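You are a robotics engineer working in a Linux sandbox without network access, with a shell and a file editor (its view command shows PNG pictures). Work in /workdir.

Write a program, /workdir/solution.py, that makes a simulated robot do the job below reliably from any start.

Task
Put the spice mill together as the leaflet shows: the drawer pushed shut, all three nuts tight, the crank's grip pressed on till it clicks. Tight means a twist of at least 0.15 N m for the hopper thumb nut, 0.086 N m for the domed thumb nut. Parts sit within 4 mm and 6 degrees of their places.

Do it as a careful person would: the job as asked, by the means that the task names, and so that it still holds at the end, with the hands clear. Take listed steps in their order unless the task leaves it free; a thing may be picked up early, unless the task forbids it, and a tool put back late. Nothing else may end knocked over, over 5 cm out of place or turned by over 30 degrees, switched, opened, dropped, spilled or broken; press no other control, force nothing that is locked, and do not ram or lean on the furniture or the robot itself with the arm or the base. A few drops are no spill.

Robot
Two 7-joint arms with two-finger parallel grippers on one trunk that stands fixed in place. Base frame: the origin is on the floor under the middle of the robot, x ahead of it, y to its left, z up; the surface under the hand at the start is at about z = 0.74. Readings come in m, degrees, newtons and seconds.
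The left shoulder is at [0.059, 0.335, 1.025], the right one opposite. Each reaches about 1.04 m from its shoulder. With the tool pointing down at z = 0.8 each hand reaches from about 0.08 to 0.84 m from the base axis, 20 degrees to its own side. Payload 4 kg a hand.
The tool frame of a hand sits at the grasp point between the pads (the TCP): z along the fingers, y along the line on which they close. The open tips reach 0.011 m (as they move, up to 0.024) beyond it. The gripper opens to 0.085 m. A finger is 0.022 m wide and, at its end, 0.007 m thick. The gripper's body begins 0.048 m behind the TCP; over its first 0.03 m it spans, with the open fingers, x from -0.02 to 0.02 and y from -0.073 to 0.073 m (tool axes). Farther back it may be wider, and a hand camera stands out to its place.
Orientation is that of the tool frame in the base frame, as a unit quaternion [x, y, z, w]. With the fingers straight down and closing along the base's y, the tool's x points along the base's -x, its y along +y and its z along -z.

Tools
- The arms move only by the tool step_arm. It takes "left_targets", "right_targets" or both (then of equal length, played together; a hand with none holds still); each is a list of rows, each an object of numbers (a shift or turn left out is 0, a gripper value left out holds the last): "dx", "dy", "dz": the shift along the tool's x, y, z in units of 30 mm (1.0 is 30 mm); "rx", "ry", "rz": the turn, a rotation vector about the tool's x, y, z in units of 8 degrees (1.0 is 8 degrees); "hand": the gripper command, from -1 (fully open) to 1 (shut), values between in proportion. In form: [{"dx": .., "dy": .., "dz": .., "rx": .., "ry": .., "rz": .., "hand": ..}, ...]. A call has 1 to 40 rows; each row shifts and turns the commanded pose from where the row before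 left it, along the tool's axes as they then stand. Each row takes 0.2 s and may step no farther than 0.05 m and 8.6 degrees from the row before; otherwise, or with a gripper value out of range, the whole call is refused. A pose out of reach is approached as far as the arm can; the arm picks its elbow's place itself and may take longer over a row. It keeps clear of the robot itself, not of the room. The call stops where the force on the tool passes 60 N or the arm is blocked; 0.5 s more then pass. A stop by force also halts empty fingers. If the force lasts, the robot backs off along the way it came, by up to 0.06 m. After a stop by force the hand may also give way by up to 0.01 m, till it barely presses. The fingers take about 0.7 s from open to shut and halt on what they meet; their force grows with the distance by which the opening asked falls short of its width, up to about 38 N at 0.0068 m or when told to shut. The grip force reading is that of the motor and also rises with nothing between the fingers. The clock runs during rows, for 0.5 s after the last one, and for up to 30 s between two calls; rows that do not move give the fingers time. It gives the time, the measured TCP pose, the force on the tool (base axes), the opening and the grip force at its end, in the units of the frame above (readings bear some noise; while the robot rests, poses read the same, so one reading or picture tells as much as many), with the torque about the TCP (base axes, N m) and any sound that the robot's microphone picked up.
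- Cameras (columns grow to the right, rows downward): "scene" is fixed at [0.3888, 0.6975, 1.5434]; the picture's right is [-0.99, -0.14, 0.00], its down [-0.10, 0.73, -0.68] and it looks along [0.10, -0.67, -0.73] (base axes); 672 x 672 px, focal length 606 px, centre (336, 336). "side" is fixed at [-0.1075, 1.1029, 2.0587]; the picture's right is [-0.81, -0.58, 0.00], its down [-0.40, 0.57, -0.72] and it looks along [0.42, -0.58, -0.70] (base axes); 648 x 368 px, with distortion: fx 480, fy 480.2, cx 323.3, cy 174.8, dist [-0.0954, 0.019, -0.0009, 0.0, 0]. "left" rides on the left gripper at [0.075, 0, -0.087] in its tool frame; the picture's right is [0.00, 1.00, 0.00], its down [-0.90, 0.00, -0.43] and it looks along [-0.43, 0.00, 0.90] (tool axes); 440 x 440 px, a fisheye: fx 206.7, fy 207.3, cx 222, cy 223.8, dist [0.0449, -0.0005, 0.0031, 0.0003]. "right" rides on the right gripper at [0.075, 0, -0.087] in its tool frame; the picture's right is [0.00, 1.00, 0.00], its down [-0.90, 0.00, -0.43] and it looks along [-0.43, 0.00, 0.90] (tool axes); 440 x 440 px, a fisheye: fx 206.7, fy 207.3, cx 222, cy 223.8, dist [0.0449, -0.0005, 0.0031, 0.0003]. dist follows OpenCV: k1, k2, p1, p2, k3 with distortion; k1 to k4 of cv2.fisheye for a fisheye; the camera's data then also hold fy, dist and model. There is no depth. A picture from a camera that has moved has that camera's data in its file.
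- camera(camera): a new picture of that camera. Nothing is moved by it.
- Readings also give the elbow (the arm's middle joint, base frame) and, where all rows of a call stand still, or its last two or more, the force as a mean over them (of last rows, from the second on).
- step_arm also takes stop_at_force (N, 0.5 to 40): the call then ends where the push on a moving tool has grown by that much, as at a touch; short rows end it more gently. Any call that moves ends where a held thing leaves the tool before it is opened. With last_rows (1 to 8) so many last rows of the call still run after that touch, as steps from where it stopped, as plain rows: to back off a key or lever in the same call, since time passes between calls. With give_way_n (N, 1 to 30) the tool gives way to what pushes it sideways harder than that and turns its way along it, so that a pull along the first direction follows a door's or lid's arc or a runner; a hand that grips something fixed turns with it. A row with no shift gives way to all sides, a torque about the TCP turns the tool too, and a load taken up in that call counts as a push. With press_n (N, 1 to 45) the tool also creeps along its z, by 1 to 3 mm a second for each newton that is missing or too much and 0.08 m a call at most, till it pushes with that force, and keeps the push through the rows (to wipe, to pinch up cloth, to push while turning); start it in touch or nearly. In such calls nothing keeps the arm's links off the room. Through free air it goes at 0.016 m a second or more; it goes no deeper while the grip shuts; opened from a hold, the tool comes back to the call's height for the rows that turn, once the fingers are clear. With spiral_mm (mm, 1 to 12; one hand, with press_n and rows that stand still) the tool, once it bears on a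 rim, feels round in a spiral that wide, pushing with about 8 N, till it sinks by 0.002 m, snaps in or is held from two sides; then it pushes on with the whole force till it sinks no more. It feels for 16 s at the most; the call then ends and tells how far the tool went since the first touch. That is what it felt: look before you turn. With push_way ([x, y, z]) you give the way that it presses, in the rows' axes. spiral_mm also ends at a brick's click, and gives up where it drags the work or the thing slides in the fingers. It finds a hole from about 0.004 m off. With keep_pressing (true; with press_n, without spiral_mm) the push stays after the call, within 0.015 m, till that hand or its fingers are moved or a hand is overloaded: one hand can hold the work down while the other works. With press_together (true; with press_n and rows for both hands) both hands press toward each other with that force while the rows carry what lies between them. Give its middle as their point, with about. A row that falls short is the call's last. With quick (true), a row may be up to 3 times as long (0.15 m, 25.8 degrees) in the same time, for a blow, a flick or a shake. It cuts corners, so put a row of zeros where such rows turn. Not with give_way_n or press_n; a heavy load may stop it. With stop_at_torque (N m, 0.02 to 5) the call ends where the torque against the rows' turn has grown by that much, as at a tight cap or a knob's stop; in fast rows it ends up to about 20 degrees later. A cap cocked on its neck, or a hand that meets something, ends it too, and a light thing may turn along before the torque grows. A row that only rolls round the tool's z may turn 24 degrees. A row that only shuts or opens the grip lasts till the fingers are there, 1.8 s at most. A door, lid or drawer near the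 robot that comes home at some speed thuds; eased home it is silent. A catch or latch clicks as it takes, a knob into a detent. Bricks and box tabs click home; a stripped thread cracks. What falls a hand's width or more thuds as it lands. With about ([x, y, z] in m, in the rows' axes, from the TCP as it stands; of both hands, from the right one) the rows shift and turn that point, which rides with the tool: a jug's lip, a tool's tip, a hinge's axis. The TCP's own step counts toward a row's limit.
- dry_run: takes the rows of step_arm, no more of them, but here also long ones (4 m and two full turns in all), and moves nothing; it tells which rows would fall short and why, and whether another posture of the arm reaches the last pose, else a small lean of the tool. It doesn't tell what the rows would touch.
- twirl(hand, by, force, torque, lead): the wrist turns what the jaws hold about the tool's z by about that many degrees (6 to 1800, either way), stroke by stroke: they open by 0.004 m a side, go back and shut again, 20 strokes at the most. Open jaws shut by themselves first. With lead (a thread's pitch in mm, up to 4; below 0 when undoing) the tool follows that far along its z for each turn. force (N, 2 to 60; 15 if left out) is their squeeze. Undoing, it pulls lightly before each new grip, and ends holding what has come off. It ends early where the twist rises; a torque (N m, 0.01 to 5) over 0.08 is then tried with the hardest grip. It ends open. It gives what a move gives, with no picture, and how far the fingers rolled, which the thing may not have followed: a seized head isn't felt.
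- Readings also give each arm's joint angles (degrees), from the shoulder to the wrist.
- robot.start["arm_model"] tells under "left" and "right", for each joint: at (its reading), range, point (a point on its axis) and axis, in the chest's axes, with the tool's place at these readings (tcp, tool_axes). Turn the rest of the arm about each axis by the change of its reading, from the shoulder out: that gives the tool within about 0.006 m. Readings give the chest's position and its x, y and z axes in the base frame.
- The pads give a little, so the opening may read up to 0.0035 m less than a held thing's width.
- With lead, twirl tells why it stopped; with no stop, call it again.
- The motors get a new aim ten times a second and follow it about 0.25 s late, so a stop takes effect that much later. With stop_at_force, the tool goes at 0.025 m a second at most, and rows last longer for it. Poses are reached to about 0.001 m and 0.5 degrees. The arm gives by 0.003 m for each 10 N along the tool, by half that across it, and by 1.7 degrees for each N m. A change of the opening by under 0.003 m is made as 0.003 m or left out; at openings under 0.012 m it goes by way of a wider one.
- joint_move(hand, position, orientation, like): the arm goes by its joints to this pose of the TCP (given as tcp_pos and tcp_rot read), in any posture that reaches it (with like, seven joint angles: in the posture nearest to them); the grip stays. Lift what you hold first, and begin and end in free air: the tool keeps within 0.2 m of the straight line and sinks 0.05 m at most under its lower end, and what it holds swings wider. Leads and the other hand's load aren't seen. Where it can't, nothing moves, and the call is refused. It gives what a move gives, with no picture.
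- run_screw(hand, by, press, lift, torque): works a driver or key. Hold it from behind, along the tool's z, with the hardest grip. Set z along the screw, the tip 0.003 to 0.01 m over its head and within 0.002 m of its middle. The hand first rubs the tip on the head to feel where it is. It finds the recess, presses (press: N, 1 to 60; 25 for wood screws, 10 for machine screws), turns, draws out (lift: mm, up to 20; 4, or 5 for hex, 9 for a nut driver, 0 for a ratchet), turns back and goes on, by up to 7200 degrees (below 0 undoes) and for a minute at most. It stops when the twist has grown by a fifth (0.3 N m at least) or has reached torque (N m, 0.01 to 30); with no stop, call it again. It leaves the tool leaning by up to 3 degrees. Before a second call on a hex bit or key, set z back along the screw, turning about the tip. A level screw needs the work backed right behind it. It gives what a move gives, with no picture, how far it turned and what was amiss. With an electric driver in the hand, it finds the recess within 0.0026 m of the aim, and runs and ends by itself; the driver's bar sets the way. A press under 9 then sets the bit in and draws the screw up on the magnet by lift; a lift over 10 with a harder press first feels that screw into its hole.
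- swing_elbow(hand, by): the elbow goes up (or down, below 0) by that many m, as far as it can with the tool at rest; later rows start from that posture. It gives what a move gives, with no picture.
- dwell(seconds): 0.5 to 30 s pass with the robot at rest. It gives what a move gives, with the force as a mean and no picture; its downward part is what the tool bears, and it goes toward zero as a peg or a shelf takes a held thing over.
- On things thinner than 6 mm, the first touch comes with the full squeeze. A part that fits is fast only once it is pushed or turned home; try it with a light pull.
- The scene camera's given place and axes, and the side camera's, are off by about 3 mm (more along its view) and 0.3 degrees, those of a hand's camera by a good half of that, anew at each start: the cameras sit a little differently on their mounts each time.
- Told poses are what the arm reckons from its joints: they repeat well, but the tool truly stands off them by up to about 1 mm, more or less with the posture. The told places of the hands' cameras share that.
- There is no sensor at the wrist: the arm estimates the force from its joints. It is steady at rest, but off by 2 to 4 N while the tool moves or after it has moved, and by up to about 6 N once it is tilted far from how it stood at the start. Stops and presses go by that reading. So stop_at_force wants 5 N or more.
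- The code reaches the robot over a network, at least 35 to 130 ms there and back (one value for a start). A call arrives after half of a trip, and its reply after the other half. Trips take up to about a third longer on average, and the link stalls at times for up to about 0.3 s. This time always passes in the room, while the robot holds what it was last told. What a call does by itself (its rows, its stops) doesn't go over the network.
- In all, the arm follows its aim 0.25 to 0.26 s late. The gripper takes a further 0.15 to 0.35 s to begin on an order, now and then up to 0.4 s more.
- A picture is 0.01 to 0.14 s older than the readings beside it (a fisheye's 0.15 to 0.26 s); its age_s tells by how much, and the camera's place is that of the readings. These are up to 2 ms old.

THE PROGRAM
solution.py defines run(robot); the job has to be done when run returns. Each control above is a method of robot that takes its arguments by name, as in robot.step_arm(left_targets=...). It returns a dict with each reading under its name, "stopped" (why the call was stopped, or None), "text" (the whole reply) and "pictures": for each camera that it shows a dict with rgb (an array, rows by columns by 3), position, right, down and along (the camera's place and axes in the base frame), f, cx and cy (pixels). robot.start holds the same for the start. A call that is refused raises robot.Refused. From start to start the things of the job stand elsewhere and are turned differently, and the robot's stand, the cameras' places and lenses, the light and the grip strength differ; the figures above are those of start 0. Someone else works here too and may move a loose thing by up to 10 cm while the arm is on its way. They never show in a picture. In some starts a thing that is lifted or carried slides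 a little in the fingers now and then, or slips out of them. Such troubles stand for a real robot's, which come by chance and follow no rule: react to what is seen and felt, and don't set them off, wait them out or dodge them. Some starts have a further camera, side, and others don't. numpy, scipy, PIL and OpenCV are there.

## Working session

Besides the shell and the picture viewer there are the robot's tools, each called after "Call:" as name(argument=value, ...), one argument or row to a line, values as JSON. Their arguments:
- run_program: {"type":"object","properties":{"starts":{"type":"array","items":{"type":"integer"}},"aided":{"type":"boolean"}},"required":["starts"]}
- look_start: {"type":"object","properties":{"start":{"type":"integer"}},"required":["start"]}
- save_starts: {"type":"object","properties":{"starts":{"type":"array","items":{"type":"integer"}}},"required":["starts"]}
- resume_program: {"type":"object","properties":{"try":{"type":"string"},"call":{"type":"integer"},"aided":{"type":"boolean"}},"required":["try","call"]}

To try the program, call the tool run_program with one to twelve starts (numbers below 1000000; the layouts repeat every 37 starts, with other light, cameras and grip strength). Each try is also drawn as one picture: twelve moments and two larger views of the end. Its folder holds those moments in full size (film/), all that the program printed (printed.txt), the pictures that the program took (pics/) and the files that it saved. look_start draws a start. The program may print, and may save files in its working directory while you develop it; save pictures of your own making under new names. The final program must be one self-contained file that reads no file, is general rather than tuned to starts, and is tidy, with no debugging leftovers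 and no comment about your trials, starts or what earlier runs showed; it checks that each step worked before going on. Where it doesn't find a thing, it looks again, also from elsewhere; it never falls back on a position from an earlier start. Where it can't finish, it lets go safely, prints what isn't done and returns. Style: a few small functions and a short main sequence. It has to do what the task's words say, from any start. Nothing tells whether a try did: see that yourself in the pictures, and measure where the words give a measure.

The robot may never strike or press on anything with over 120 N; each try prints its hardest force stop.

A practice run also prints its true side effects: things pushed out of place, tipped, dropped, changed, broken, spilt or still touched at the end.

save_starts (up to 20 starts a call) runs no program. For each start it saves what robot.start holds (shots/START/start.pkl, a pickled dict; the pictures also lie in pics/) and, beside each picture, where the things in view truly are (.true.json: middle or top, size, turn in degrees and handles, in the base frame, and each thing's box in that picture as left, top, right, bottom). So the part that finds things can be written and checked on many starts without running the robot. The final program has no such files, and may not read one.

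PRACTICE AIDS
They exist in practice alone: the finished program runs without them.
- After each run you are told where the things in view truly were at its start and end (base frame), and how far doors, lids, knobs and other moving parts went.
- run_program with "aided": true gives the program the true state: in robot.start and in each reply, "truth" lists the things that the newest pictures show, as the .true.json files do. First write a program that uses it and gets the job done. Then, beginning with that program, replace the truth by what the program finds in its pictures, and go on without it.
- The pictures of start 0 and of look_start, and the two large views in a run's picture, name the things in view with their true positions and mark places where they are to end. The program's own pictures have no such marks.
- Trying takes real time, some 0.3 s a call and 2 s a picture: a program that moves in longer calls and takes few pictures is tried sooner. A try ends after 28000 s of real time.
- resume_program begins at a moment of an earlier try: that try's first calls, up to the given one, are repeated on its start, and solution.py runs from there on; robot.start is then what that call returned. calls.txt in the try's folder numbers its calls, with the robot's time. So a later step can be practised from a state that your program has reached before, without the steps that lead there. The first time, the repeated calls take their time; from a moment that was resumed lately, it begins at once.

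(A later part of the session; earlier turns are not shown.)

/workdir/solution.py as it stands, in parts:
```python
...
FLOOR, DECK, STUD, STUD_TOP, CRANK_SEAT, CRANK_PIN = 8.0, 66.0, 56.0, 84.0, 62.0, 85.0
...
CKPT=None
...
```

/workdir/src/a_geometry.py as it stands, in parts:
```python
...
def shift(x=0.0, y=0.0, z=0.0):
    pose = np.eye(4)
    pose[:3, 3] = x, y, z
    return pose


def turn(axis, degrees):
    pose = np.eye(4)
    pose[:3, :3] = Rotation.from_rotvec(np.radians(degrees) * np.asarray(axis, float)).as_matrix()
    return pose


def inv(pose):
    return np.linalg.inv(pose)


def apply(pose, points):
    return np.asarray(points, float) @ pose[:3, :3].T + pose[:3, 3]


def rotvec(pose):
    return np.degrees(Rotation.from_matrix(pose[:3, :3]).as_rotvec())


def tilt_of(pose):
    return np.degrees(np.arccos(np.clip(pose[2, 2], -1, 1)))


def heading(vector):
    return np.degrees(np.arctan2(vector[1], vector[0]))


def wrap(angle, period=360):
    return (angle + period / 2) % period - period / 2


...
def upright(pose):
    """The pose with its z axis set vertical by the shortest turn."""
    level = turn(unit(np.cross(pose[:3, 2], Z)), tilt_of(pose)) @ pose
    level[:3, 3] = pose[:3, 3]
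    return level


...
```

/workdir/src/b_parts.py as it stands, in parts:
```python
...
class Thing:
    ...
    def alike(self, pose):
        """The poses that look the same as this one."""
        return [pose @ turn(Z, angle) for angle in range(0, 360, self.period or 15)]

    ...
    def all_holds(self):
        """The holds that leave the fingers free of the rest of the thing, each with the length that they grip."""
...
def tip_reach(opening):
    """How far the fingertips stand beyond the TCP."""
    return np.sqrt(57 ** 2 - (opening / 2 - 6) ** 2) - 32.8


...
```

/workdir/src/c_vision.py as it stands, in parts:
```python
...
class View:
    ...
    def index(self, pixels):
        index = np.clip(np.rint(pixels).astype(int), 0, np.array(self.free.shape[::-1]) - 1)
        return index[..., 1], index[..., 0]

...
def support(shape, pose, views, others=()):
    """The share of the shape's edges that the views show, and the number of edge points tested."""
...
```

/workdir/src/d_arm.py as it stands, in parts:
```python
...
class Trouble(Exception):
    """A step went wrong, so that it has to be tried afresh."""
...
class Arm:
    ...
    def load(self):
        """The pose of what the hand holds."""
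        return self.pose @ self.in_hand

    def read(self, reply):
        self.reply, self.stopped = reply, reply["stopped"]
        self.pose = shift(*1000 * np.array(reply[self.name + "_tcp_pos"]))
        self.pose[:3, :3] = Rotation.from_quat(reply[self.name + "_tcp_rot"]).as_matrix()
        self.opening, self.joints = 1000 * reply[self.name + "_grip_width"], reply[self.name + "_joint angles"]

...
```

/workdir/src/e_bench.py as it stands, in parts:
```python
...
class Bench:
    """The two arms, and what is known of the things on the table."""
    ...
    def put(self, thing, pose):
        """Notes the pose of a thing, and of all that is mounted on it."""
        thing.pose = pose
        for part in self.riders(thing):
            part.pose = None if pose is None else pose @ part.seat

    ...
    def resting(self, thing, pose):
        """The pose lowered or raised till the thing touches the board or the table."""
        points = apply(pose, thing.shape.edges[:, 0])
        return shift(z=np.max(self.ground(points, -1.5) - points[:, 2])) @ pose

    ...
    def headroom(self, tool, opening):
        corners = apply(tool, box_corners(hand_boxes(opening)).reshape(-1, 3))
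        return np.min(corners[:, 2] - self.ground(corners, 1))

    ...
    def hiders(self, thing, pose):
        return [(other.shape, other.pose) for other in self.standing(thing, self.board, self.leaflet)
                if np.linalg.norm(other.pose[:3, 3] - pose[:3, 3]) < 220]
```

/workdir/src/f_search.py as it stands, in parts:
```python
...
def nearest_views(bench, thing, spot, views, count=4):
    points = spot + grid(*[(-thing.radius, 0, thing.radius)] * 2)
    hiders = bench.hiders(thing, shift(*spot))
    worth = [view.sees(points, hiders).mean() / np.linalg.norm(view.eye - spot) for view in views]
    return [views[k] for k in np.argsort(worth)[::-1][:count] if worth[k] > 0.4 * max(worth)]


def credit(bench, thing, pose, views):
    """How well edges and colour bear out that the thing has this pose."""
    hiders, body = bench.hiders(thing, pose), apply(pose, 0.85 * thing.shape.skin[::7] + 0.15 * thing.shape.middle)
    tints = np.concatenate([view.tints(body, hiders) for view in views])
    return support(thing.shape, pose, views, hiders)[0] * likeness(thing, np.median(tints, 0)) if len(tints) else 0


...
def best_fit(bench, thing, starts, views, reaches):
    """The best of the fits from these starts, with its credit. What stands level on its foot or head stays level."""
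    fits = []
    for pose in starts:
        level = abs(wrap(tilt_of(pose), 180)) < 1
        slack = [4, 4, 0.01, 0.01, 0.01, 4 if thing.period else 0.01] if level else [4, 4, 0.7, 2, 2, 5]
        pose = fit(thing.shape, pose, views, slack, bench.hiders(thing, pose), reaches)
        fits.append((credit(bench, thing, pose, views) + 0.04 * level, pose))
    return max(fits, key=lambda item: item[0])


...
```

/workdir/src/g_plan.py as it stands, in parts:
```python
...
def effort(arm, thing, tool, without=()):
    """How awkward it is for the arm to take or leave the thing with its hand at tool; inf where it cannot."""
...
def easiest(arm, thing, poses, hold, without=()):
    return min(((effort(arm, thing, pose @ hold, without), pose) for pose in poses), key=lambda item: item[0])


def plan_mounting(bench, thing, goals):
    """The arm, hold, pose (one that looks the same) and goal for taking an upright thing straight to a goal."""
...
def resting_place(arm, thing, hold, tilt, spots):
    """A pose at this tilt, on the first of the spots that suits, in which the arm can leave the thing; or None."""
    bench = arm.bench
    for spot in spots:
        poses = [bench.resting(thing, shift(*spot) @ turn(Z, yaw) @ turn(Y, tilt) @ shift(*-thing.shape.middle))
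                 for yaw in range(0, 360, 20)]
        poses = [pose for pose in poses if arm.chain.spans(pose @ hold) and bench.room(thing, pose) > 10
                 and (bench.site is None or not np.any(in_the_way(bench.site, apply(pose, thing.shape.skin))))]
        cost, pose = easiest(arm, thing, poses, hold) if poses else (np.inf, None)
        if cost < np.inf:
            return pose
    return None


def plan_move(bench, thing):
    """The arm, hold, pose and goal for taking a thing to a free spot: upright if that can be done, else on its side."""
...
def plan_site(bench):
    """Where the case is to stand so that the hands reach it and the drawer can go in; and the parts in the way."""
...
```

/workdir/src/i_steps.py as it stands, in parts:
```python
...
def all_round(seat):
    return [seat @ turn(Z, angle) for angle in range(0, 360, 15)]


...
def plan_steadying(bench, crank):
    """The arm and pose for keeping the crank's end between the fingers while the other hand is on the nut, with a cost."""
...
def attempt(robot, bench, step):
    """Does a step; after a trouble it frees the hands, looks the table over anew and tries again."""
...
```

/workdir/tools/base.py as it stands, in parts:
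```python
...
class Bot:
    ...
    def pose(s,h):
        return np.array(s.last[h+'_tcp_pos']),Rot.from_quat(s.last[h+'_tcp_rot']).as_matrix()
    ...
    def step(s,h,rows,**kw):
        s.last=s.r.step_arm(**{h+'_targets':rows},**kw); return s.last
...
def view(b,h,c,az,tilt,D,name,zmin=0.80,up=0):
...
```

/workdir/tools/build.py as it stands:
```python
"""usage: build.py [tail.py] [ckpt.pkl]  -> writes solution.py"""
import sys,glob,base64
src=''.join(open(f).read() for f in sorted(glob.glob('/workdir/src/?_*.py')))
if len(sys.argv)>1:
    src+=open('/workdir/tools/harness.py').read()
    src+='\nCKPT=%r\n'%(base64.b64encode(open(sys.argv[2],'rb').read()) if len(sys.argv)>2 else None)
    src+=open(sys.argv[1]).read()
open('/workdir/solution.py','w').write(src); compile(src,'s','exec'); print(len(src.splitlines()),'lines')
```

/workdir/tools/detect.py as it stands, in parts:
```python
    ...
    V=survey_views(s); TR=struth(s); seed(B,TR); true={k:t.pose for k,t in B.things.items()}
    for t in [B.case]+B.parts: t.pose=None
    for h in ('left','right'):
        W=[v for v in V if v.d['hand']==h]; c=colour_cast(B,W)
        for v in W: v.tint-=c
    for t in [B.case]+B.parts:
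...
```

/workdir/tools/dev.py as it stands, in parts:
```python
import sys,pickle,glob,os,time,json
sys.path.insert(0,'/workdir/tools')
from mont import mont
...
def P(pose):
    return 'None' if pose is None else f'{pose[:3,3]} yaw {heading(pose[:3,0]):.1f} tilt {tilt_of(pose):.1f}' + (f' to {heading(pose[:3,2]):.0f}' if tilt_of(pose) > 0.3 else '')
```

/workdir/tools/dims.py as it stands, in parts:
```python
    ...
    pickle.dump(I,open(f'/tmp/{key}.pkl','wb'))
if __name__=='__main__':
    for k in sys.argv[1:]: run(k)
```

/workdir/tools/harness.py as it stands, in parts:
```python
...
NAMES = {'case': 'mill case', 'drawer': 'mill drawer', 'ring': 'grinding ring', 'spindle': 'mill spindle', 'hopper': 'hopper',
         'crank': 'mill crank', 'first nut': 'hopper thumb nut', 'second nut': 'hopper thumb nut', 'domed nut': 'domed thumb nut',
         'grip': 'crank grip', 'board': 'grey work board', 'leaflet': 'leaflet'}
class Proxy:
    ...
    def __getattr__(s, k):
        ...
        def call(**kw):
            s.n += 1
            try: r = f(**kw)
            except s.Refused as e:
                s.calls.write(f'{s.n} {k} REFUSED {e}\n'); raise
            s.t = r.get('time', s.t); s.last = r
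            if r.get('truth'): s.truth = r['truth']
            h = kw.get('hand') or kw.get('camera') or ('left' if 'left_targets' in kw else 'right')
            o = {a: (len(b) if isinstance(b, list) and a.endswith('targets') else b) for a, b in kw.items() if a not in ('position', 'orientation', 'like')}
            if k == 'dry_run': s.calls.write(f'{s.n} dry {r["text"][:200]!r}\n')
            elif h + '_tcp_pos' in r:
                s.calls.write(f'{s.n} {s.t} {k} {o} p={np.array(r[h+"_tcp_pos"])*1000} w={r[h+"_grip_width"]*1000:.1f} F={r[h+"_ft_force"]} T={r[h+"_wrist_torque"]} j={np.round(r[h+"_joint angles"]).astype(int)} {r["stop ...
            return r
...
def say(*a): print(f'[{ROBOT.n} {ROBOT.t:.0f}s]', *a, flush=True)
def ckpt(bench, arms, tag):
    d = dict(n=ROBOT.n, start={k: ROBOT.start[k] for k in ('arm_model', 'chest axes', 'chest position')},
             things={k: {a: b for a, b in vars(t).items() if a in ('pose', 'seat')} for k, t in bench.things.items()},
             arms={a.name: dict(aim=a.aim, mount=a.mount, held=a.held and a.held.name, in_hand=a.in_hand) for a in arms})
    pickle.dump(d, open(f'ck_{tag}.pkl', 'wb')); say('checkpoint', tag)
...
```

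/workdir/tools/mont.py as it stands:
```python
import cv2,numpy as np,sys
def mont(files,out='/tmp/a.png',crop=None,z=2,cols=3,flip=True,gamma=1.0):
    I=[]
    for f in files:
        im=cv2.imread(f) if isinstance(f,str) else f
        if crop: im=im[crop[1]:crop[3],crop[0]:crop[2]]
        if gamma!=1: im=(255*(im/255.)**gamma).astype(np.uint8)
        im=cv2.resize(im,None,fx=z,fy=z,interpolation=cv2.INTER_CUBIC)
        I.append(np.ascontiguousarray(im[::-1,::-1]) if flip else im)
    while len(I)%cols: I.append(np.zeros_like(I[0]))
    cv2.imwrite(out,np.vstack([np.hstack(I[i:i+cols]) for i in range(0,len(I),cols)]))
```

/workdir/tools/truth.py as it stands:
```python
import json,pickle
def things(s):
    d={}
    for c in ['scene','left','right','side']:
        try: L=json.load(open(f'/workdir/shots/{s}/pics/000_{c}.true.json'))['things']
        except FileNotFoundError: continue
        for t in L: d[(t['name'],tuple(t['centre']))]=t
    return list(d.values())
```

```bash
cd /workdir; mkdir -p exp/old; mv exp/e*.py exp/common.py exp/s?.py exp/old/
python3 - <<'E'
s=open('/workdir/tools/harness.py').read()
s=s[:s.index('def ckpt(')]
s+='''def ckpt(bench, tag, left):
    d = dict(n=ROBOT.n, start={k: ROBOT.start[k] for k in ('arm_model', 'chest axes', 'chest position')}, left=left, site=bench.site,
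             things={k: {a: b for a, b in vars(t).items() if a in ('pose', 'seat')} for k, t in bench.things.items()},
             arms={a.name: dict(aim=None if a.aim is a.home else a.aim, mount=a.mount, cast=a.cast, held=a.held and a.held.name, in_hand=a.in_hand) for a in bench.arms})
    pickle.dump(d, open(f'ck_{tag}.pkl', 'wb')); say('checkpoint', tag)
def truth_list():
    return [t for t in ROBOT.truth or [] if abs(t['centre'][1]) < 0.5]
def true_of(t, pose=None):
    c = apply(t.pose if pose is None else pose, t.shape.middle); m = [x for x in truth_list() if x['name'] == NAMES[t.name]]
    return min(m, key=lambda x: np.linalg.norm(np.array(x['centre']) * 1000 - c)) if m else None
def err(t):
    x = t.pose is not None and true_of(t)
    if not x: return ''
    return f"err {apply(t.pose, t.shape.middle) - np.array(x['centre']) * 1000} tilt {x['tilt']}" + (f" dyaw {wrap(heading(t.pose[:3, 0]) - x['yaw'], t.period):.1f}" if t.period else f" yaw {x['yaw']}")
def wrapped(name):
    def deco(g):
        f = globals()[name]; globals()[name] = lambda *a, **k: g(f, *a, **k)
    return deco
LAST = {}
@wrapped('best_fit')
def _(f, *a):
    r = f(*a); LAST['score'] = r[0]; return r
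@wrapped('confirm')
def _(f, bench, thing, views):
    old = thing.pose; r = f(bench, thing, views)
    say('confirm', thing.name, '%.2f' % LAST['score'], 'moved', thing.pose[:3, 3] - old[:3, 3], '%.1f' % np.linalg.norm(rotvec(thing.pose @ inv(old))), err(thing), '' if r else 'FAILED'); return r
@wrapped('search')
def _(f, bench, thing, spots, views):
    r = f(bench, thing, spots, views)
    say('search', thing.name, P(thing.pose), '' if thing.pose is None else '%.2f' % credit(bench, thing, thing.pose, nearest_views(bench, thing, thing.pose[:3, 3], views)), err(thing), r or ''); return r
@wrapped('refit')
def _(f, arm, view):
    old, t = arm.in_hand, arm.held; f(arm, view)
    say('in hand', t.name, arm.in_hand[:3, 3] - old[:3, 3], rotvec(arm.in_hand @ inv(old)), 'support %.2f %d' % support(t.shape, view.tool @ arm.in_hand, [view]), 'w %.1f' % arm.opening, err(t))
@wrapped('reseat')
def _(f, bench, part, views):
    f(bench, part, views); say('reseat', part.name, P(part.seat), 'support %.2f %d' % support(part.shape, part.pose, views, bench.hiders(part, part.pose)), err(part))
@wrapped('openness')
def _(f, *a):
    r = f(*a); say('openness %.2f' % r); return r
@wrapped('drawer_out')
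def _(f, bench):
    r = f(bench); say('drawer out', r, err(bench.things['drawer'])); return r
@wrapped('leave')
def _(f, arm, seat):
    t, b = arm.held, arm.bench; say('leave', t.name, 'at', P(inv(b.case.pose @ seat) @ arm.load)); f(arm, seat)
    say('left', t.name, 'credit %.2f' % credit(b, t, t.pose, [LAST['view']]), err(t))
@wrapped('sight')
def _(f, *a):
    r = f(*a); LAST['view'] = r[-1]; return r
@wrapped('plan_site')
def _(f, bench):
    t0 = time.process_time(); r = f(bench); say('plan_site', 'stay' if r[0] is bench.case.pose else P(r[0]), [t.name for t in r[1]], '%.0fs' % (time.process_time() - t0)); return r
@wrapped('plan_move')
def _(f, bench, thing):
    t0 = time.process_time(); r = f(bench, thing); a, h, p, g = r
    say('plan_move', thing.name, a.name, 'from', P(p), 'to', P(g), 'leans %.0f %.0f' % (180 - tilt_of(p @ h), 180 - tilt_of(g @ h)), '%.0fs' % (time.process_time() - t0)); return r
@wrapped('pick')
def _(f, arm, thing, hold, pose):
    say('pick', thing.name, arm.name, P(pose)); f(arm, thing, hold, pose)
def traced(step):
    def call(*a):
        try: return step(*a)
        except (Trouble, ROBOT.Refused) as e:
            say('TROUBLE', e, [f.name for f in traceback.extract_tb(e.__traceback__) if f.name not in ('_', '<lambda>', 'call')]); raise
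    return call
let_go, survey = traced(let_go), traced(survey)
def begin(robot):
    global ROBOT
    sys.stdout = open('log.txt', 'w', buffering=1)
    ROBOT = Proxy(robot)
    d = CKPT and pickle.loads(base64.b64decode(CKPT))
    if d: ROBOT.start.update(d['start']); ROBOT.n = d['n']
    bench = Bench(ROBOT); left = list(STEPS)
    if d:
        left, bench.site = d['left'], d['site']
        for k, v in d['things'].items(): vars(bench.things[k]).update(v)
        for a in bench.arms:
            vars(a).update(d['arms'][a.name]); a.held = a.held and bench.things[a.held]
            if a.aim is None: a.aim = a.home
    return bench, left
def steps(bench, left, until=None):
    while left and left[0] != until:
        say('STEP', left[0])
        if not attempt(ROBOT, bench, traced(STEPS[left[0]])): say('GAVE UP', left[0]); return False
        left.pop(0); ckpt(bench, '%02d' % (len(STEPS) - len(left)), left)
    return True
def run(robot):
    bench, left = begin(robot)
    try: main(bench, left)
    except Exception: say('CRASH'); traceback.print_exc(file=sys.stdout)
    say('END')
'''
open('/workdir/tools/harness.py','w').write(s)
E
cat > b <<'E'
#!/bin/bash
cd /workdir; python3 tools/build.py exp/$1.py $2
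E
cat > exp/full.py <<'E'
def main(bench, left):
    steps(bench, left); attempt(ROBOT, bench, stand_clear)
E
cat > exp/upto.py <<'E'
def main(bench, left):
    steps(bench, left, "set the grinding ring in")
E
cat > tools/plans.py <<'E'
import sys; sys.path.insert(0,'/workdir/tools')
from dev import *
def bench_of(n):
    d=pickle.load(open(f'/workdir/layouts/{n}.pkl','rb')); st=dict(d['info'],stopped=None)
    for h in ('left','right'): st.update({h+'_tcp_pos':[.4,0,1.1],h+'_tcp_rot':[0,1,0,0],h+'_grip_width':.085,h+'_joint angles':[0]*7})
    class R: start=st
    B=Bench(R)
    for k,p in d['poses'].items(): B.things[k].pose=p
    return B
def move(B,t):
    t0=time.process_time(); a,h,p,g=plan_move(B,t); B.put(t,g)
    print(f'  move {t.name} {a.name[0]} tilt {tilt_of(p):.0f}->{tilt_of(g):.0f} lean {180-tilt_of(p@h):.0f}/{180-tilt_of(g@h):.0f} to {g[:2,3].round()} {time.process_time()-t0:.0f}s',flush=True)
def fetch_(B,t,seats):
    for k in range(5):
        plan=tilt_of(t.pose)<2.5 and plan_mounting(B,t,[B.case.pose@s for s in seats])
        if plan: t.seat=inv(B.case.pose)@plan[3]; t.pose=plan[3]; return
        move(B,t)
    raise Trouble('loop '+t.name)
if __name__=='__main__':
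  for n in eval(sys.argv[1]):
    if not os.path.exists(f'/workdir/layouts/{n}.pkl'): continue
    B=bench_of(n); T=B.things; t0=time.process_time(); print('layout',n,'case',P(B.case.pose),flush=True)
    try:
        for _ in range(10):
            B.site,bl=plan_site(B)
            if bl: move(B,bl[0])
            elif B.site is B.case.pose: break
            else: print('  carry case to',P(B.site)); B.put(B.case,B.site)
        fetch_(B,T['drawer'],[shift(0,-130,FLOOR)]); T['drawer'].seat=SHUT; B.put(B.case,B.case.pose); B.site=None
        fetch_(B,T['ring'],all_round(shift(z=DECK))); fetch_(B,T['spindle'],all_round(shift(z=DECK))); fetch_(B,T['hopper'],[shift(z=DECK)@turn(Z,y) for y in (45,225)])
        for k,s in (('first nut',1),('second nut',-1)): fetch_(B,T[k],all_round(shift(s*STUD,s*STUD,75.5)))
        seat=min((shift(z=DECK+CRANK_SEAT)@turn(Z,yaw) for yaw in range(0,360,15)),key=lambda seat: plan_steadying(B,B.case.pose@seat)[0]+abs(wrap(heading(seat[:3,0])-45,90))/10)
        c,a,_=plan_steadying(B,B.case.pose@seat); print('  crank yaw',round(heading(seat[:3,0])),'base',round(heading((B.case.pose@seat)[:3,0])),round(c,2),a and a.name)
        fetch_(B,T['crank'],[seat]); fetch_(B,T['domed nut'],all_round(shift(z=145))); fetch_(B,T['grip'],all_round(seat@shift(85,0,7)))
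    except Trouble as e: print('  TROUBLE',e)
    print('  %.0fs'%(time.process_time()-t0),flush=True)
E
./b upto; ls layouts | wc -l; OMP_NUM_THREADS=1 timeout 500 python3 tools/plans.py "range(4)"
```

```text
1710 lines
29
layout 0 case [665.39 124.43 752.  ] yaw 75.9 tilt 0.0
  carry case to [531.81  61.9  752.  ] yaw 129.0 tilt 0.0
  move second nut l tilt 91->90 lean 1/0 to [430. 227.] 3s
  move second nut l tilt 90->90 lean 0/0 to [430. 227.] 5s
  move second nut l tilt 90->90 lean 0/0 to [430. 227.] 5s
  move second nut l tilt 90->90 lean 0/0 to [430. 227.] 6s
  move second nut l tilt 90->90 lean 0/0 to [430. 227.] 6s
  TROUBLE loop second nut
  44s
layout 1 case [560.8  151.58 752.  ] yaw -89.6 tilt 0.0
  carry case to [480. 119. 752.] yaw -90.0 tilt 0.0
  move ring l tilt 29->0 lean 9/20 to [637. 112.] 2s
  move first nut l tilt 3->0 lean 3/0 to [553. -28.] 55s
  move second nut l tilt 0->0 lean 10/10 to [609.  -0.] 1s
  crank yaw 45 base -45 -0.05 right
  move crank l tilt 0->0 lean 15/15 to [532.   8.] 3s
  move grip r tilt 79->0 lean 39/40 to [427. -98.] 2s
  91s
layout 2 case [578.81 142.41 753.11] yaw -89.6 tilt 0.1
  carry case to [498. 113. 752.] yaw -90.0 tilt 0.0
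  move spindle l tilt 55->0 lean 5/60 to [641.  22.] 1s
  crank yaw 150 base 60 -0.33 left
  move crank l tilt 0->0 lean 15/15 to [521.   8.] 3s
  move grip r tilt 78->0 lean 38/40 to [ 529. -104.] 2s
  26s
layout 3 case [514.25  -7.33 753.35] yaw -21.9 tilt 0.0
  carry case to [504.28   2.57 752.  ] yaw -61.0 tilt 0.0
  move ring l tilt 18->0 lean 6/20 to [485. 161.] 3s
  move hopper r tilt 0->0 lean 15/15 to [514. 202.] 1s
  move second nut r tilt 0->0 lean 10/10 to [485. 161.] 2s
  crank yaw 135 base 74 -0.28 left
  move grip r tilt 82->80 lean 2/0 to [476. 145.] 4s
  move grip l tilt 80->0 lean 40/40 to [485. 161.] 1s
  33s
```

```bash
cd /workdir; cat > /tmp/t.py <<'E'
import sys; sys.path.insert(0,'/workdir/tools')
from plans import *
B=bench_of(0); T=B.things
for name in ('second nut','domed nut','grip','ring','spindle'):
    t=T[name]; print(name)
    rest=B.resting(t,B.board.pose); side=B.resting(t,B.board.pose@turn(Y,t.tilts[1]))
    for hold,length in t.all_holds():
        lean=180-tilt_of(hold)
        up=B.headroom(rest@hold,t.width)
        best=min([(180-tilt_of(p@hold),B.headroom(p@hold,t.width)) for p in t.alike(side)])
        if lean<62 and best[0]<62: print('  lean %.0f cam %s len %d tip z %.1f headroom up %.1f | side lean %.0f headroom %.1f'%(lean,'up' if hold[2,0]>0 else 'dn',length,apply(hold,[0,0,tip_reach(t.width)])[2],up,*best))
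E
OMP_NUM_THREADS=1 python3 /tmp/t.py | awk '/^[a-z]/ || ($11>0 && $NF>0)'
```

```text
second nut
  lean 30 cam dn len 11 tip z 6.3 headroom up 3.3 | side lean 60 headroom 2.3
  lean 30 cam dn len 12 tip z 2.8 headroom up -0.2 | side lean 60 headroom 0.3
  lean 40 cam dn len 11 tip z 6.5 headroom up 2.2 | side lean 50 headroom 3.6
  lean 40 cam up len 11 tip z 6.5 headroom up 2.2 | side lean 50 headroom 1.4
  lean 40 cam dn len 12 tip z 3.4 headroom up -0.9 | side lean 50 headroom 1.0
  lean 50 cam dn len 11 tip z 6.7 headroom up -1.6 | side lean 40 headroom 5.2
  lean 50 cam up len 11 tip z 6.7 headroom up 0.6 | side lean 40 headroom 5.2
  lean 50 cam dn len 12 tip z 4.1 headroom up -4.2 | side lean 40 headroom 2.1
  lean 50 cam up len 12 tip z 4.1 headroom up -2.0 | side lean 40 headroom 2.1
  lean 60 cam dn len 12 tip z 7.0 headroom up -26.2 | side lean 30 headroom 6.3
  lean 60 cam up len 12 tip z 7.0 headroom up -0.7 | side lean 30 headroom 6.3
  lean 60 cam dn len 12 tip z 5.0 headroom up -28.2 | side lean 30 headroom 2.8
  lean 60 cam up len 12 tip z 5.0 headroom up -2.7 | side lean 30 headroom 2.8
  lean 30 cam dn len 8 tip z 9.3 headroom up 6.3 | side lean 60 headroom 2.3
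  lean 30 cam dn len 12 tip z 5.8 headroom up 2.8 | side lean 60 headroom 0.3
  lean 40 cam dn len 8 tip z 9.5 headroom up 5.2 | side lean 50 headroom 3.6
  lean 40 cam up len 8 tip z 9.5 headroom up 5.2 | side lean 50 headroom 1.4
  lean 40 cam dn len 12 tip z 6.4 headroom up 2.1 | side lean 50 headroom 1.0
  lean 50 cam dn len 8 tip z 9.7 headroom up 1.4 | side lean 40 headroom 5.2
  lean 50 cam up len 8 tip z 9.7 headroom up 3.6 | side lean 40 headroom 5.2
  lean 50 cam dn len 12 tip z 7.1 headroom up -1.2 | side lean 40 headroom 2.1
  lean 50 cam up len 12 tip z 7.1 headroom up 1.0 | side lean 40 headroom 2.1
  lean 60 cam dn len 9 tip z 10.0 headroom up -23.2 | side lean 30 headroom 6.3
  lean 60 cam up len 9 tip z 10.0 headroom up 2.3 | side lean 30 headroom 6.3
  lean 60 cam dn len 12 tip z 8.0 headroom up -25.2 | side lean 30 headroom 2.8
  lean 60 cam up len 12 tip z 8.0 headroom up 0.3 | side lean 30 headroom 2.8
  lean 30 cam dn len 5 tip z 12.3 headroom up 9.3 | side lean 60 headroom 2.3
  lean 30 cam dn len 9 tip z 8.8 headroom up 5.8 | side lean 60 headroom 0.3
  lean 40 cam dn len 5 tip z 12.5 headroom up 8.2 | side lean 50 headroom 3.6
  lean 40 cam up len 5 tip z 12.5 headroom up 8.2 | side lean 50 headroom 1.4
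  lean 40 cam dn len 10 tip z 9.4 headroom up 5.1 | side lean 50 headroom 1.0
  lean 50 cam dn len 5 tip z 12.7 headroom up 4.4 | side lean 40 headroom 5.2
  lean 50 cam up len 5 tip z 12.7 headroom up 6.6 | side lean 40 headroom 5.2
  lean 50 cam dn len 11 tip z 10.1 headroom up 1.8 | side lean 40 headroom 2.1
  lean 50 cam up len 11 tip z 10.1 headroom up 4.0 | side lean 40 headroom 2.1
  lean 60 cam dn len 6 tip z 13.0 headroom up -20.2 | side lean 30 headroom 6.3
  lean 60 cam up len 6 tip z 13.0 headroom up 5.3 | side lean 30 headroom 6.3
  lean 60 cam dn len 11 tip z 11.0 headroom up -22.2 | side lean 30 headroom 2.8
  lean 60 cam up len 11 tip z 11.0 headroom up 3.3 | side lean 30 headroom 2.8
domed nut
  lean 30 cam dn len 11 tip z 1.3 headroom up -1.7 | side lean 60 headroom 3.3
  lean 30 cam dn len 12 tip z -2.2 headroom up -5.2 | side lean 60 headroom 1.3
  lean 40 cam dn len 11 tip z 1.5 headroom up -2.8 | side lean 50 headroom 4.6
  lean 40 cam up len 11 tip z 1.5 headroom up -2.8 | side lean 50 headroom 2.3
  lean 40 cam dn len 12 tip z -1.6 headroom up -5.9 | side lean 50 headroom 2.0
  lean 50 cam dn len 11 tip z 1.7 headroom up -6.7 | side lean 40 headroom 6.2
  lean 50 cam up len 11 tip z 1.7 headroom up -4.4 | side lean 40 headroom 6.2
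  lean 50 cam dn len 12 tip z -0.9 headroom up -9.3 | side lean 40 headroom 3.1
  lean 50 cam up len 12 tip z -0.9 headroom up -7.0 | side lean 40 headroom 3.1
  lean 60 cam dn len 12 tip z 2.0 headroom up -31.3 | side lean 30 headroom 7.3
  lean 60 cam up len 12 tip z 2.0 headroom up -5.7 | side lean 30 headroom 7.3
  lean 60 cam dn len 12 tip z 0.0 headroom up -33.3 | side lean 30 headroom 3.8
  lean 60 cam up len 12 tip z -0.0 headroom up -7.7 | side lean 30 headroom 3.8
  lean 30 cam dn len 8 tip z 4.3 headroom up 1.3 | side lean 60 headroom 3.3
  lean 30 cam dn len 12 tip z 0.8 headroom up -2.2 | side lean 60 headroom 1.3
  lean 40 cam dn len 8 tip z 4.5 headroom up 0.2 | side lean 50 headroom 4.6
  lean 40 cam up len 8 tip z 4.5 headroom up 0.2 | side lean 50 headroom 2.3
  lean 40 cam dn len 12 tip z 1.4 headroom up -2.9 | side lean 50 headroom 2.0
  lean 50 cam dn len 8 tip z 4.7 headroom up -3.7 | side lean 40 headroom 6.2
  lean 50 cam up len 8 tip z 4.7 headroom up -1.4 | side lean 40 headroom 6.2
  lean 50 cam dn len 12 tip z 2.1 headroom up -6.3 | side lean 40 headroom 3.1
  lean 50 cam up len 12 tip z 2.1 headroom up -4.0 | side lean 40 headroom 3.1
  lean 60 cam dn len 9 tip z 5.0 headroom up -28.3 | side lean 30 headroom 7.3
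  lean 60 cam up len 9 tip z 5.0 headroom up -2.7 | side lean 30 headroom 7.3
  lean 60 cam dn len 12 tip z 3.0 headroom up -30.3 | side lean 30 headroom 3.8
  lean 60 cam up len 12 tip z 3.0 headroom up -4.7 | side lean 30 headroom 3.8
  lean 30 cam dn len 5 tip z 7.3 headroom up 4.3 | side lean 60 headroom 3.3
  lean 30 cam dn len 9 tip z 3.8 headroom up 0.8 | side lean 60 headroom 1.3
  lean 40 cam dn len 5 tip z 7.5 headroom up 3.2 | side lean 50 headroom 4.6
  lean 40 cam up len 5 tip z 7.5 headroom up 3.2 | side lean 50 headroom 2.3
  lean 40 cam dn len 10 tip z 4.4 headroom up 0.1 | side lean 50 headroom 2.0
  lean 50 cam dn len 5 tip z 7.7 headroom up -0.7 | side lean 40 headroom 6.2
  lean 50 cam up len 5 tip z 7.7 headroom up 1.6 | side lean 40 headroom 6.2
  lean 50 cam dn len 11 tip z 5.1 headroom up -3.3 | side lean 40 headroom 3.1
  lean 50 cam up len 11 tip z 5.1 headroom up -1.0 | side lean 40 headroom 3.1
  lean 60 cam dn len 6 tip z 8.0 headroom up -25.3 | side lean 30 headroom 7.3
  lean 60 cam up len 6 tip z 8.0 headroom up 0.3 | side lean 30 headroom 7.3
  lean 60 cam dn len 11 tip z 6.0 headroom up -27.3 | side lean 30 headroom 3.8
  lean 60 cam up len 11 tip z 6.0 headroom up -1.7 | side lean 30 headroom 3.8
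grip
  lean 20 cam dn len 10 tip z 20.9 headroom up 18.8 | side lean 60 headroom 4.4
  lean 20 cam dn len 11 tip z 17.1 headroom up 15.1 | side lean 60 headroom 2.4
  lean 30 cam dn len 10 tip z 21.0 headroom up 18.0 | side lean 50 headroom 5.8
  lean 30 cam up len 10 tip z 21.0 headroom up 18.0 | side lean 50 headroom 3.3
  lean 30 cam dn len 11 tip z 17.6 headroom up 14.6 | side lean 50 headroom 3.2
  lean 30 cam up len 11 tip z 17.6 headroom up 14.6 | side lean 50 headroom 0.8
  lean 40 cam dn len 10 tip z 21.2 headroom up 16.9 | side lean 40 headroom 7.3
  lean 40 cam up len 10 tip z 21.2 headroom up 16.9 | side lean 40 headroom 7.3
  lean 40 cam dn len 11 tip z 18.2 headroom up 13.8 | side lean 40 headroom 4.2
  lean 40 cam up len 11 tip z 18.2 headroom up 13.8 | side lean 40 headroom 4.2
  lean 50 cam dn len 11 tip z 21.5 headroom up 12.9 | side lean 30 headroom 8.4
  lean 50 cam up len 11 tip z 21.5 headroom up 15.4 | side lean 30 headroom 8.4
  lean 50 cam dn len 11 tip z 18.9 headroom up 10.4 | side lean 30 headroom 5.0
  lean 50 cam up len 11 tip z 18.9 headroom up 12.8 | side lean 30 headroom 5.0
  lean 60 cam dn len 11 tip z 21.8 headroom up -11.6 | side lean 20 headroom 9.2
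  lean 60 cam up len 11 tip z 21.8 headroom up 14.0 | side lean 20 headroom 9.2
  lean 60 cam dn len 11 tip z 19.8 headroom up -13.6 | side lean 20 headroom 5.5
  lean 60 cam up len 11 tip z 19.7 headroom up 12.0 | side lean 20 headroom 5.5
  lean 20 cam dn len 7 tip z 23.6 headroom up 21.6 | side lean 60 headroom 4.9
  lean 20 cam dn len 11 tip z 19.9 headroom up 17.8 | side lean 60 headroom 2.9
  lean 30 cam dn len 7 tip z 23.8 headroom up 20.8 | side lean 50 headroom 6.2
  lean 30 cam up len 7 tip z 23.8 headroom up 20.8 | side lean 50 headroom 6.2
  lean 30 cam dn len 11 tip z 20.3 headroom up 17.3 | side lean 50 headroom 3.7
  lean 30 cam up len 11 tip z 20.3 headroom up 17.3 | side lean 50 headroom 1.2
  lean 40 cam dn len 7 tip z 24.0 headroom up 19.7 | side lean 40 headroom 7.8
  lean 40 cam up len 7 tip z 24.0 headroom up 19.7 | side lean 40 headroom 7.8
  lean 40 cam dn len 11 tip z 20.9 headroom up 16.6 | side lean 40 headroom 4.7
  lean 40 cam up len 11 tip z 20.9 headroom up 16.6 | side lean 40 headroom 4.7
  lean 50 cam dn len 8 tip z 24.2 headroom up 15.7 | side lean 30 headroom 8.9
  lean 50 cam up len 8 tip z 24.2 headroom up 18.1 | side lean 30 headroom 8.9
  lean 50 cam dn len 11 tip z 21.6 headroom up 13.1 | side lean 30 headroom 5.4
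  lean 50 cam up len 11 tip z 21.6 headroom up 15.5 | side lean 30 headroom 5.4
  lean 60 cam dn len 8 tip z 24.5 headroom up -8.9 | side lean 20 headroom 9.7
  lean 60 cam up len 8 tip z 24.5 headroom up 16.8 | side lean 20 headroom 9.7
  lean 60 cam dn len 11 tip z 22.5 headroom up -10.9 | side lean 20 headroom 5.9
  lean 60 cam up len 11 tip z 22.5 headroom up 14.8 | side lean 20 headroom 5.9
  lean 20 cam dn len 9 tip z 22.6 headroom up 20.6 | side lean 60 headroom 3.4
  lean 30 cam dn len 9 tip z 23.1 headroom up 20.1 | side lean 50 headroom 4.1
  lean 30 cam up len 9 tip z 23.1 headroom up 20.1 | side lean 50 headroom 4.1
  lean 40 cam dn len 5 tip z 26.7 headroom up 22.4 | side lean 40 headroom 8.3
  lean 40 cam up len 5 tip z 26.7 headroom up 22.4 | side lean 40 headroom 8.3
  lean 40 cam dn len 10 tip z 23.7 headroom up 19.3 | side lean 40 headroom 5.2
  lean 40 cam up len 10 tip z 23.7 headroom up 19.3 | side lean 40 headroom 5.2
  lean 50 cam dn len 5 tip z 27.0 headroom up 18.4 | side lean 30 headroom 9.4
  lean 50 cam up len 5 tip z 27.0 headroom up 20.9 | side lean 30 headroom 9.4
  lean 50 cam dn len 11 tip z 24.4 headroom up 15.9 | side lean 30 headroom 5.9
  lean 50 cam up len 11 tip z 24.4 headroom up 18.3 | side lean 30 headroom 5.9
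  lean 60 cam dn len 6 tip z 27.2 headroom up -6.1 | side lean 20 headroom 10.2
  lean 60 cam up len 6 tip z 27.3 headroom up 19.5 | side lean 20 headroom 10.2
  lean 60 cam dn len 11 tip z 25.2 headroom up -8.1 | side lean 20 headroom 6.4
  lean 60 cam up len 11 tip z 25.2 headroom up 17.5 | side lean 20 headroom 6.4
ring
  lean 30 cam dn len 12 tip z 2.3 headroom up -0.7 | side lean 60 headroom 12.3
  lean 30 cam dn len 12 tip z -1.2 headroom up -4.2 | side lean 60 headroom 10.3
  lean 40 cam dn len 12 tip z 2.5 headroom up -1.8 | side lean 50 headroom 13.6
  lean 40 cam up len 12 tip z 2.5 headroom up -1.8 | side lean 50 headroom 10.2
  lean 40 cam dn len 12 tip z -0.6 headroom up -4.9 | side lean 50 headroom 11.0
  lean 40 cam up len 12 tip z -0.6 headroom up -4.9 | side lean 50 headroom 7.6
  lean 50 cam dn len 12 tip z 2.7 headroom up -6.8 | side lean 40 headroom 15.2
  lean 50 cam up len 12 tip z 2.7 headroom up -3.4 | side lean 40 headroom 15.2
  lean 50 cam dn len 12 tip z 0.1 headroom up -9.4 | side lean 40 headroom 12.1
  lean 50 cam up len 12 tip z 0.1 headroom up -6.0 | side lean 40 headroom 12.1
  lean 60 cam dn len 12 tip z 3.0 headroom up -31.1 | side lean 30 headroom 16.3
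  lean 60 cam up len 12 tip z 3.0 headroom up -4.7 | side lean 30 headroom 16.3
  lean 60 cam dn len 12 tip z 1.0 headroom up -33.1 | side lean 30 headroom 12.8
  lean 60 cam up len 12 tip z 1.0 headroom up -6.7 | side lean 30 headroom 12.8
  lean 30 cam dn len 10 tip z 6.3 headroom up 3.3 | side lean 60 headroom 12.3
  lean 30 cam dn len 12 tip z 2.8 headroom up -0.2 | side lean 60 headroom 10.3
  lean 40 cam dn len 10 tip z 6.5 headroom up 2.2 | side lean 50 headroom 13.6
  lean 40 cam up len 10 tip z 6.5 headroom up 2.2 | side lean 50 headroom 10.2
  lean 40 cam dn len 12 tip z 3.4 headroom up -0.9 | side lean 50 headroom 11.0
  lean 40 cam up len 12 tip z 3.4 headroom up -0.9 | side lean 50 headroom 7.6
  lean 50 cam dn len 10 tip z 6.7 headroom up -2.8 | side lean 40 headroom 15.2
  lean 50 cam up len 10 tip z 6.7 headroom up 0.6 | side lean 40 headroom 15.2
  lean 50 cam dn len 12 tip z 4.1 headroom up -5.4 | side lean 40 headroom 12.1
  lean 50 cam up len 12 tip z 4.1 headroom up -2.0 | side lean 40 headroom 12.1
  lean 60 cam dn len 11 tip z 7.0 headroom up -27.1 | side lean 30 headroom 16.3
  lean 60 cam up len 11 tip z 7.0 headroom up -0.7 | side lean 30 headroom 16.3
  lean 60 cam dn len 12 tip z 5.0 headroom up -29.1 | side lean 30 headroom 12.8
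  lean 60 cam up len 12 tip z 5.0 headroom up -2.7 | side lean 30 headroom 12.8
  lean 30 cam dn len 6 tip z 10.3 headroom up 7.3 | side lean 60 headroom 12.3
  lean 30 cam dn len 10 tip z 6.8 headroom up 3.8 | side lean 60 headroom 10.3
  lean 40 cam dn len 6 tip z 10.5 headroom up 6.2 | side lean 50 headroom 13.6
  lean 40 cam up len 6 tip z 10.5 headroom up 6.2 | side lean 50 headroom 10.2
  lean 40 cam dn len 11 tip z 7.4 headroom up 3.1 | side lean 50 headroom 11.0
  lean 40 cam up len 11 tip z 7.4 headroom up 3.1 | side lean 50 headroom 7.6
  lean 50 cam dn len 6 tip z 10.7 headroom up 1.2 | side lean 40 headroom 15.2
  lean 50 cam up len 6 tip z 10.7 headroom up 4.6 | side lean 40 headroom 15.2
  lean 50 cam dn len 12 tip z 8.1 headroom up -1.4 | side lean 40 headroom 12.1
  lean 50 cam up len 12 tip z 8.1 headroom up 2.0 | side lean 40 headroom 12.1
  lean 60 cam dn len 7 tip z 11.0 headroom up -23.1 | side lean 30 headroom 16.3
  lean 60 cam up len 7 tip z 11.0 headroom up 3.3 | side lean 30 headroom 16.3
  lean 60 cam dn len 12 tip z 9.0 headroom up -25.1 | side lean 30 headroom 12.8
  lean 60 cam up len 12 tip z 9.0 headroom up 1.3 | side lean 30 headroom 12.8
spindle
  lean 40 cam dn len 12 tip z 27.5 headroom up 23.2 | side lean 58 headroom 2.3
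  lean 40 cam dn len 12 tip z 24.4 headroom up 20.1 | side lean 58 headroom 0.2
  lean 50 cam dn len 12 tip z 27.7 headroom up 19.5 | side lean 48 headroom 3.7
  lean 50 cam up len 12 tip z 27.7 headroom up 21.6 | side lean 48 headroom 3.7
  lean 50 cam dn len 12 tip z 25.1 headroom up 16.9 | side lean 48 headroom 1.0
  lean 50 cam up len 12 tip z 25.1 headroom up 19.0 | side lean 48 headroom 1.0
  lean 60 cam dn len 12 tip z 28.0 headroom up -5.1 | side lean 38 headroom 5.3
  lean 60 cam up len 12 tip z 28.0 headroom up 20.3 | side lean 38 headroom 5.3
  lean 60 cam dn len 12 tip z 26.0 headroom up -7.1 | side lean 38 headroom 2.1
  lean 60 cam up len 12 tip z 26.0 headroom up 18.3 | side lean 38 headroom 2.1
  lean 40 cam dn len 12 tip z 32.5 headroom up 28.2 | side lean 58 headroom 1.6
  lean 50 cam dn len 12 tip z 32.7 headroom up 24.5 | side lean 48 headroom 3.0
  lean 50 cam up len 12 tip z 32.7 headroom up 26.6 | side lean 48 headroom 3.0
  lean 50 cam dn len 12 tip z 30.1 headroom up 21.9 | side lean 48 headroom 0.3
  lean 50 cam up len 12 tip z 30.1 headroom up 24.0 | side lean 48 headroom 0.3
  lean 60 cam dn len 12 tip z 33.0 headroom up -0.1 | side lean 38 headroom 4.6
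  lean 60 cam up len 12 tip z 33.0 headroom up 25.3 | side lean 38 headroom 4.6
  lean 60 cam dn len 12 tip z 31.0 headroom up -2.1 | side lean 38 headroom 1.4
  lean 60 cam up len 12 tip z 31.0 headroom up 23.3 | side lean 38 headroom 1.4
  lean 40 cam dn len 7 tip z 37.5 headroom up 33.2 | side lean 58 headroom 0.9
  lean 50 cam dn len 7 tip z 37.7 headroom up 29.5 | side lean 48 headroom 2.3
  lean 50 cam up len 7 tip z 37.7 headroom up 31.6 | side lean 48 headroom 2.3
  lean 60 cam dn len 8 tip z 38.0 headroom up 4.9 | side lean 38 headroom 3.9
  lean 60 cam up len 8 tip z 38.0 headroom up 30.3 | side lean 38 headroom 3.9
  lean 60 cam dn len 12 tip z 36.0 headroom up 2.9 | side lean 38 headroom 0.7
  lean 60 cam up len 12 tip z 36.0 headroom up 28.3 | side lean 38 headroom 0.7
```

```bash
cd /workdir; cat > tools/sub.py <<'E'
def sub(p,*pairs):
    p='/workdir/'+p; s=open(p).read()
    for a,b in pairs:
        assert s.count(a)==1,(p,s.count(a),a); s=s.replace(a,b)
    open(p,'w').write(s)
E
PYTHONPATH=tools python3 - <<'E'
from sub import sub
sub('src/f_search.py',('''        fits.append((credit(bench, thing, pose, views) + 0.04 * level, pose))
''','''        if not level and tilt_of(pose) < (2 if thing.period else 6):
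            fits.append(best_fit(bench, thing, [bench.resting(thing, upright(pose))], views, reaches))
        else:
            fits.append((credit(bench, thing, pose, views) + 0.04 * level, pose))
'''))
sub('src/g_plan.py',('''        cost, pose = easiest(arm, thing, poses, hold) if poses''','''        poses = [pose for pose in poses if tilt == 0 or any(  # it has to be stood up from there
            effort(other, thing, pose @ leaning) < np.inf for other in bench.arms for leaning in thing.hold(np.mean(thing.band), 45))]
        cost, pose = easiest(arm, thing, poses, hold) if poses'''))
sub('tools/plans.py',('''    return B
''','''    for t in [B.case]+B.parts:
        if tilt_of(t.pose)<(2 if t.period else 6): t.pose=B.resting(t,upright(t.pose))
    return B
'''))
E
./b upto; (OMP_NUM_THREADS=1 nohup python3 tools/plans.py "range(37)" > /tmp/p0 2>&1 &) ; ls layouts | wc -l; cat /tmp/o0 /tmp/o1 | tail -n +12
```

```text
1715 lines
36
24 ring missed [0.625, 0.192, 0.754] 18 at truth 0.63
24 spindle missed [0.671, 0.007, 0.767] 70 at truth 0.32
24 first nut [ 36.9 391.1  -9.3] 90 0
24 first nut missed [0.288, 0.107, 0.76] 0 at truth 0.71
24 second nut [ 36.9 391.1  -9.3] 90 0
24 second nut missed [0.401, -0.061, 0.76] 0 at truth 0.56
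32 second nut missed [0.733, -0.186, 0.751] 90 at truth 0.44
33 drawer [-5.7 14.2  0.1] 0 0
33 drawer missed [0.609, 0.442, 0.774] 0 at truth 0.60
33 second nut missed [0.593, -0.159, 0.751] 90 at truth 0.55
36 grip [-0.6 -0.1  0.1] 80 90
```

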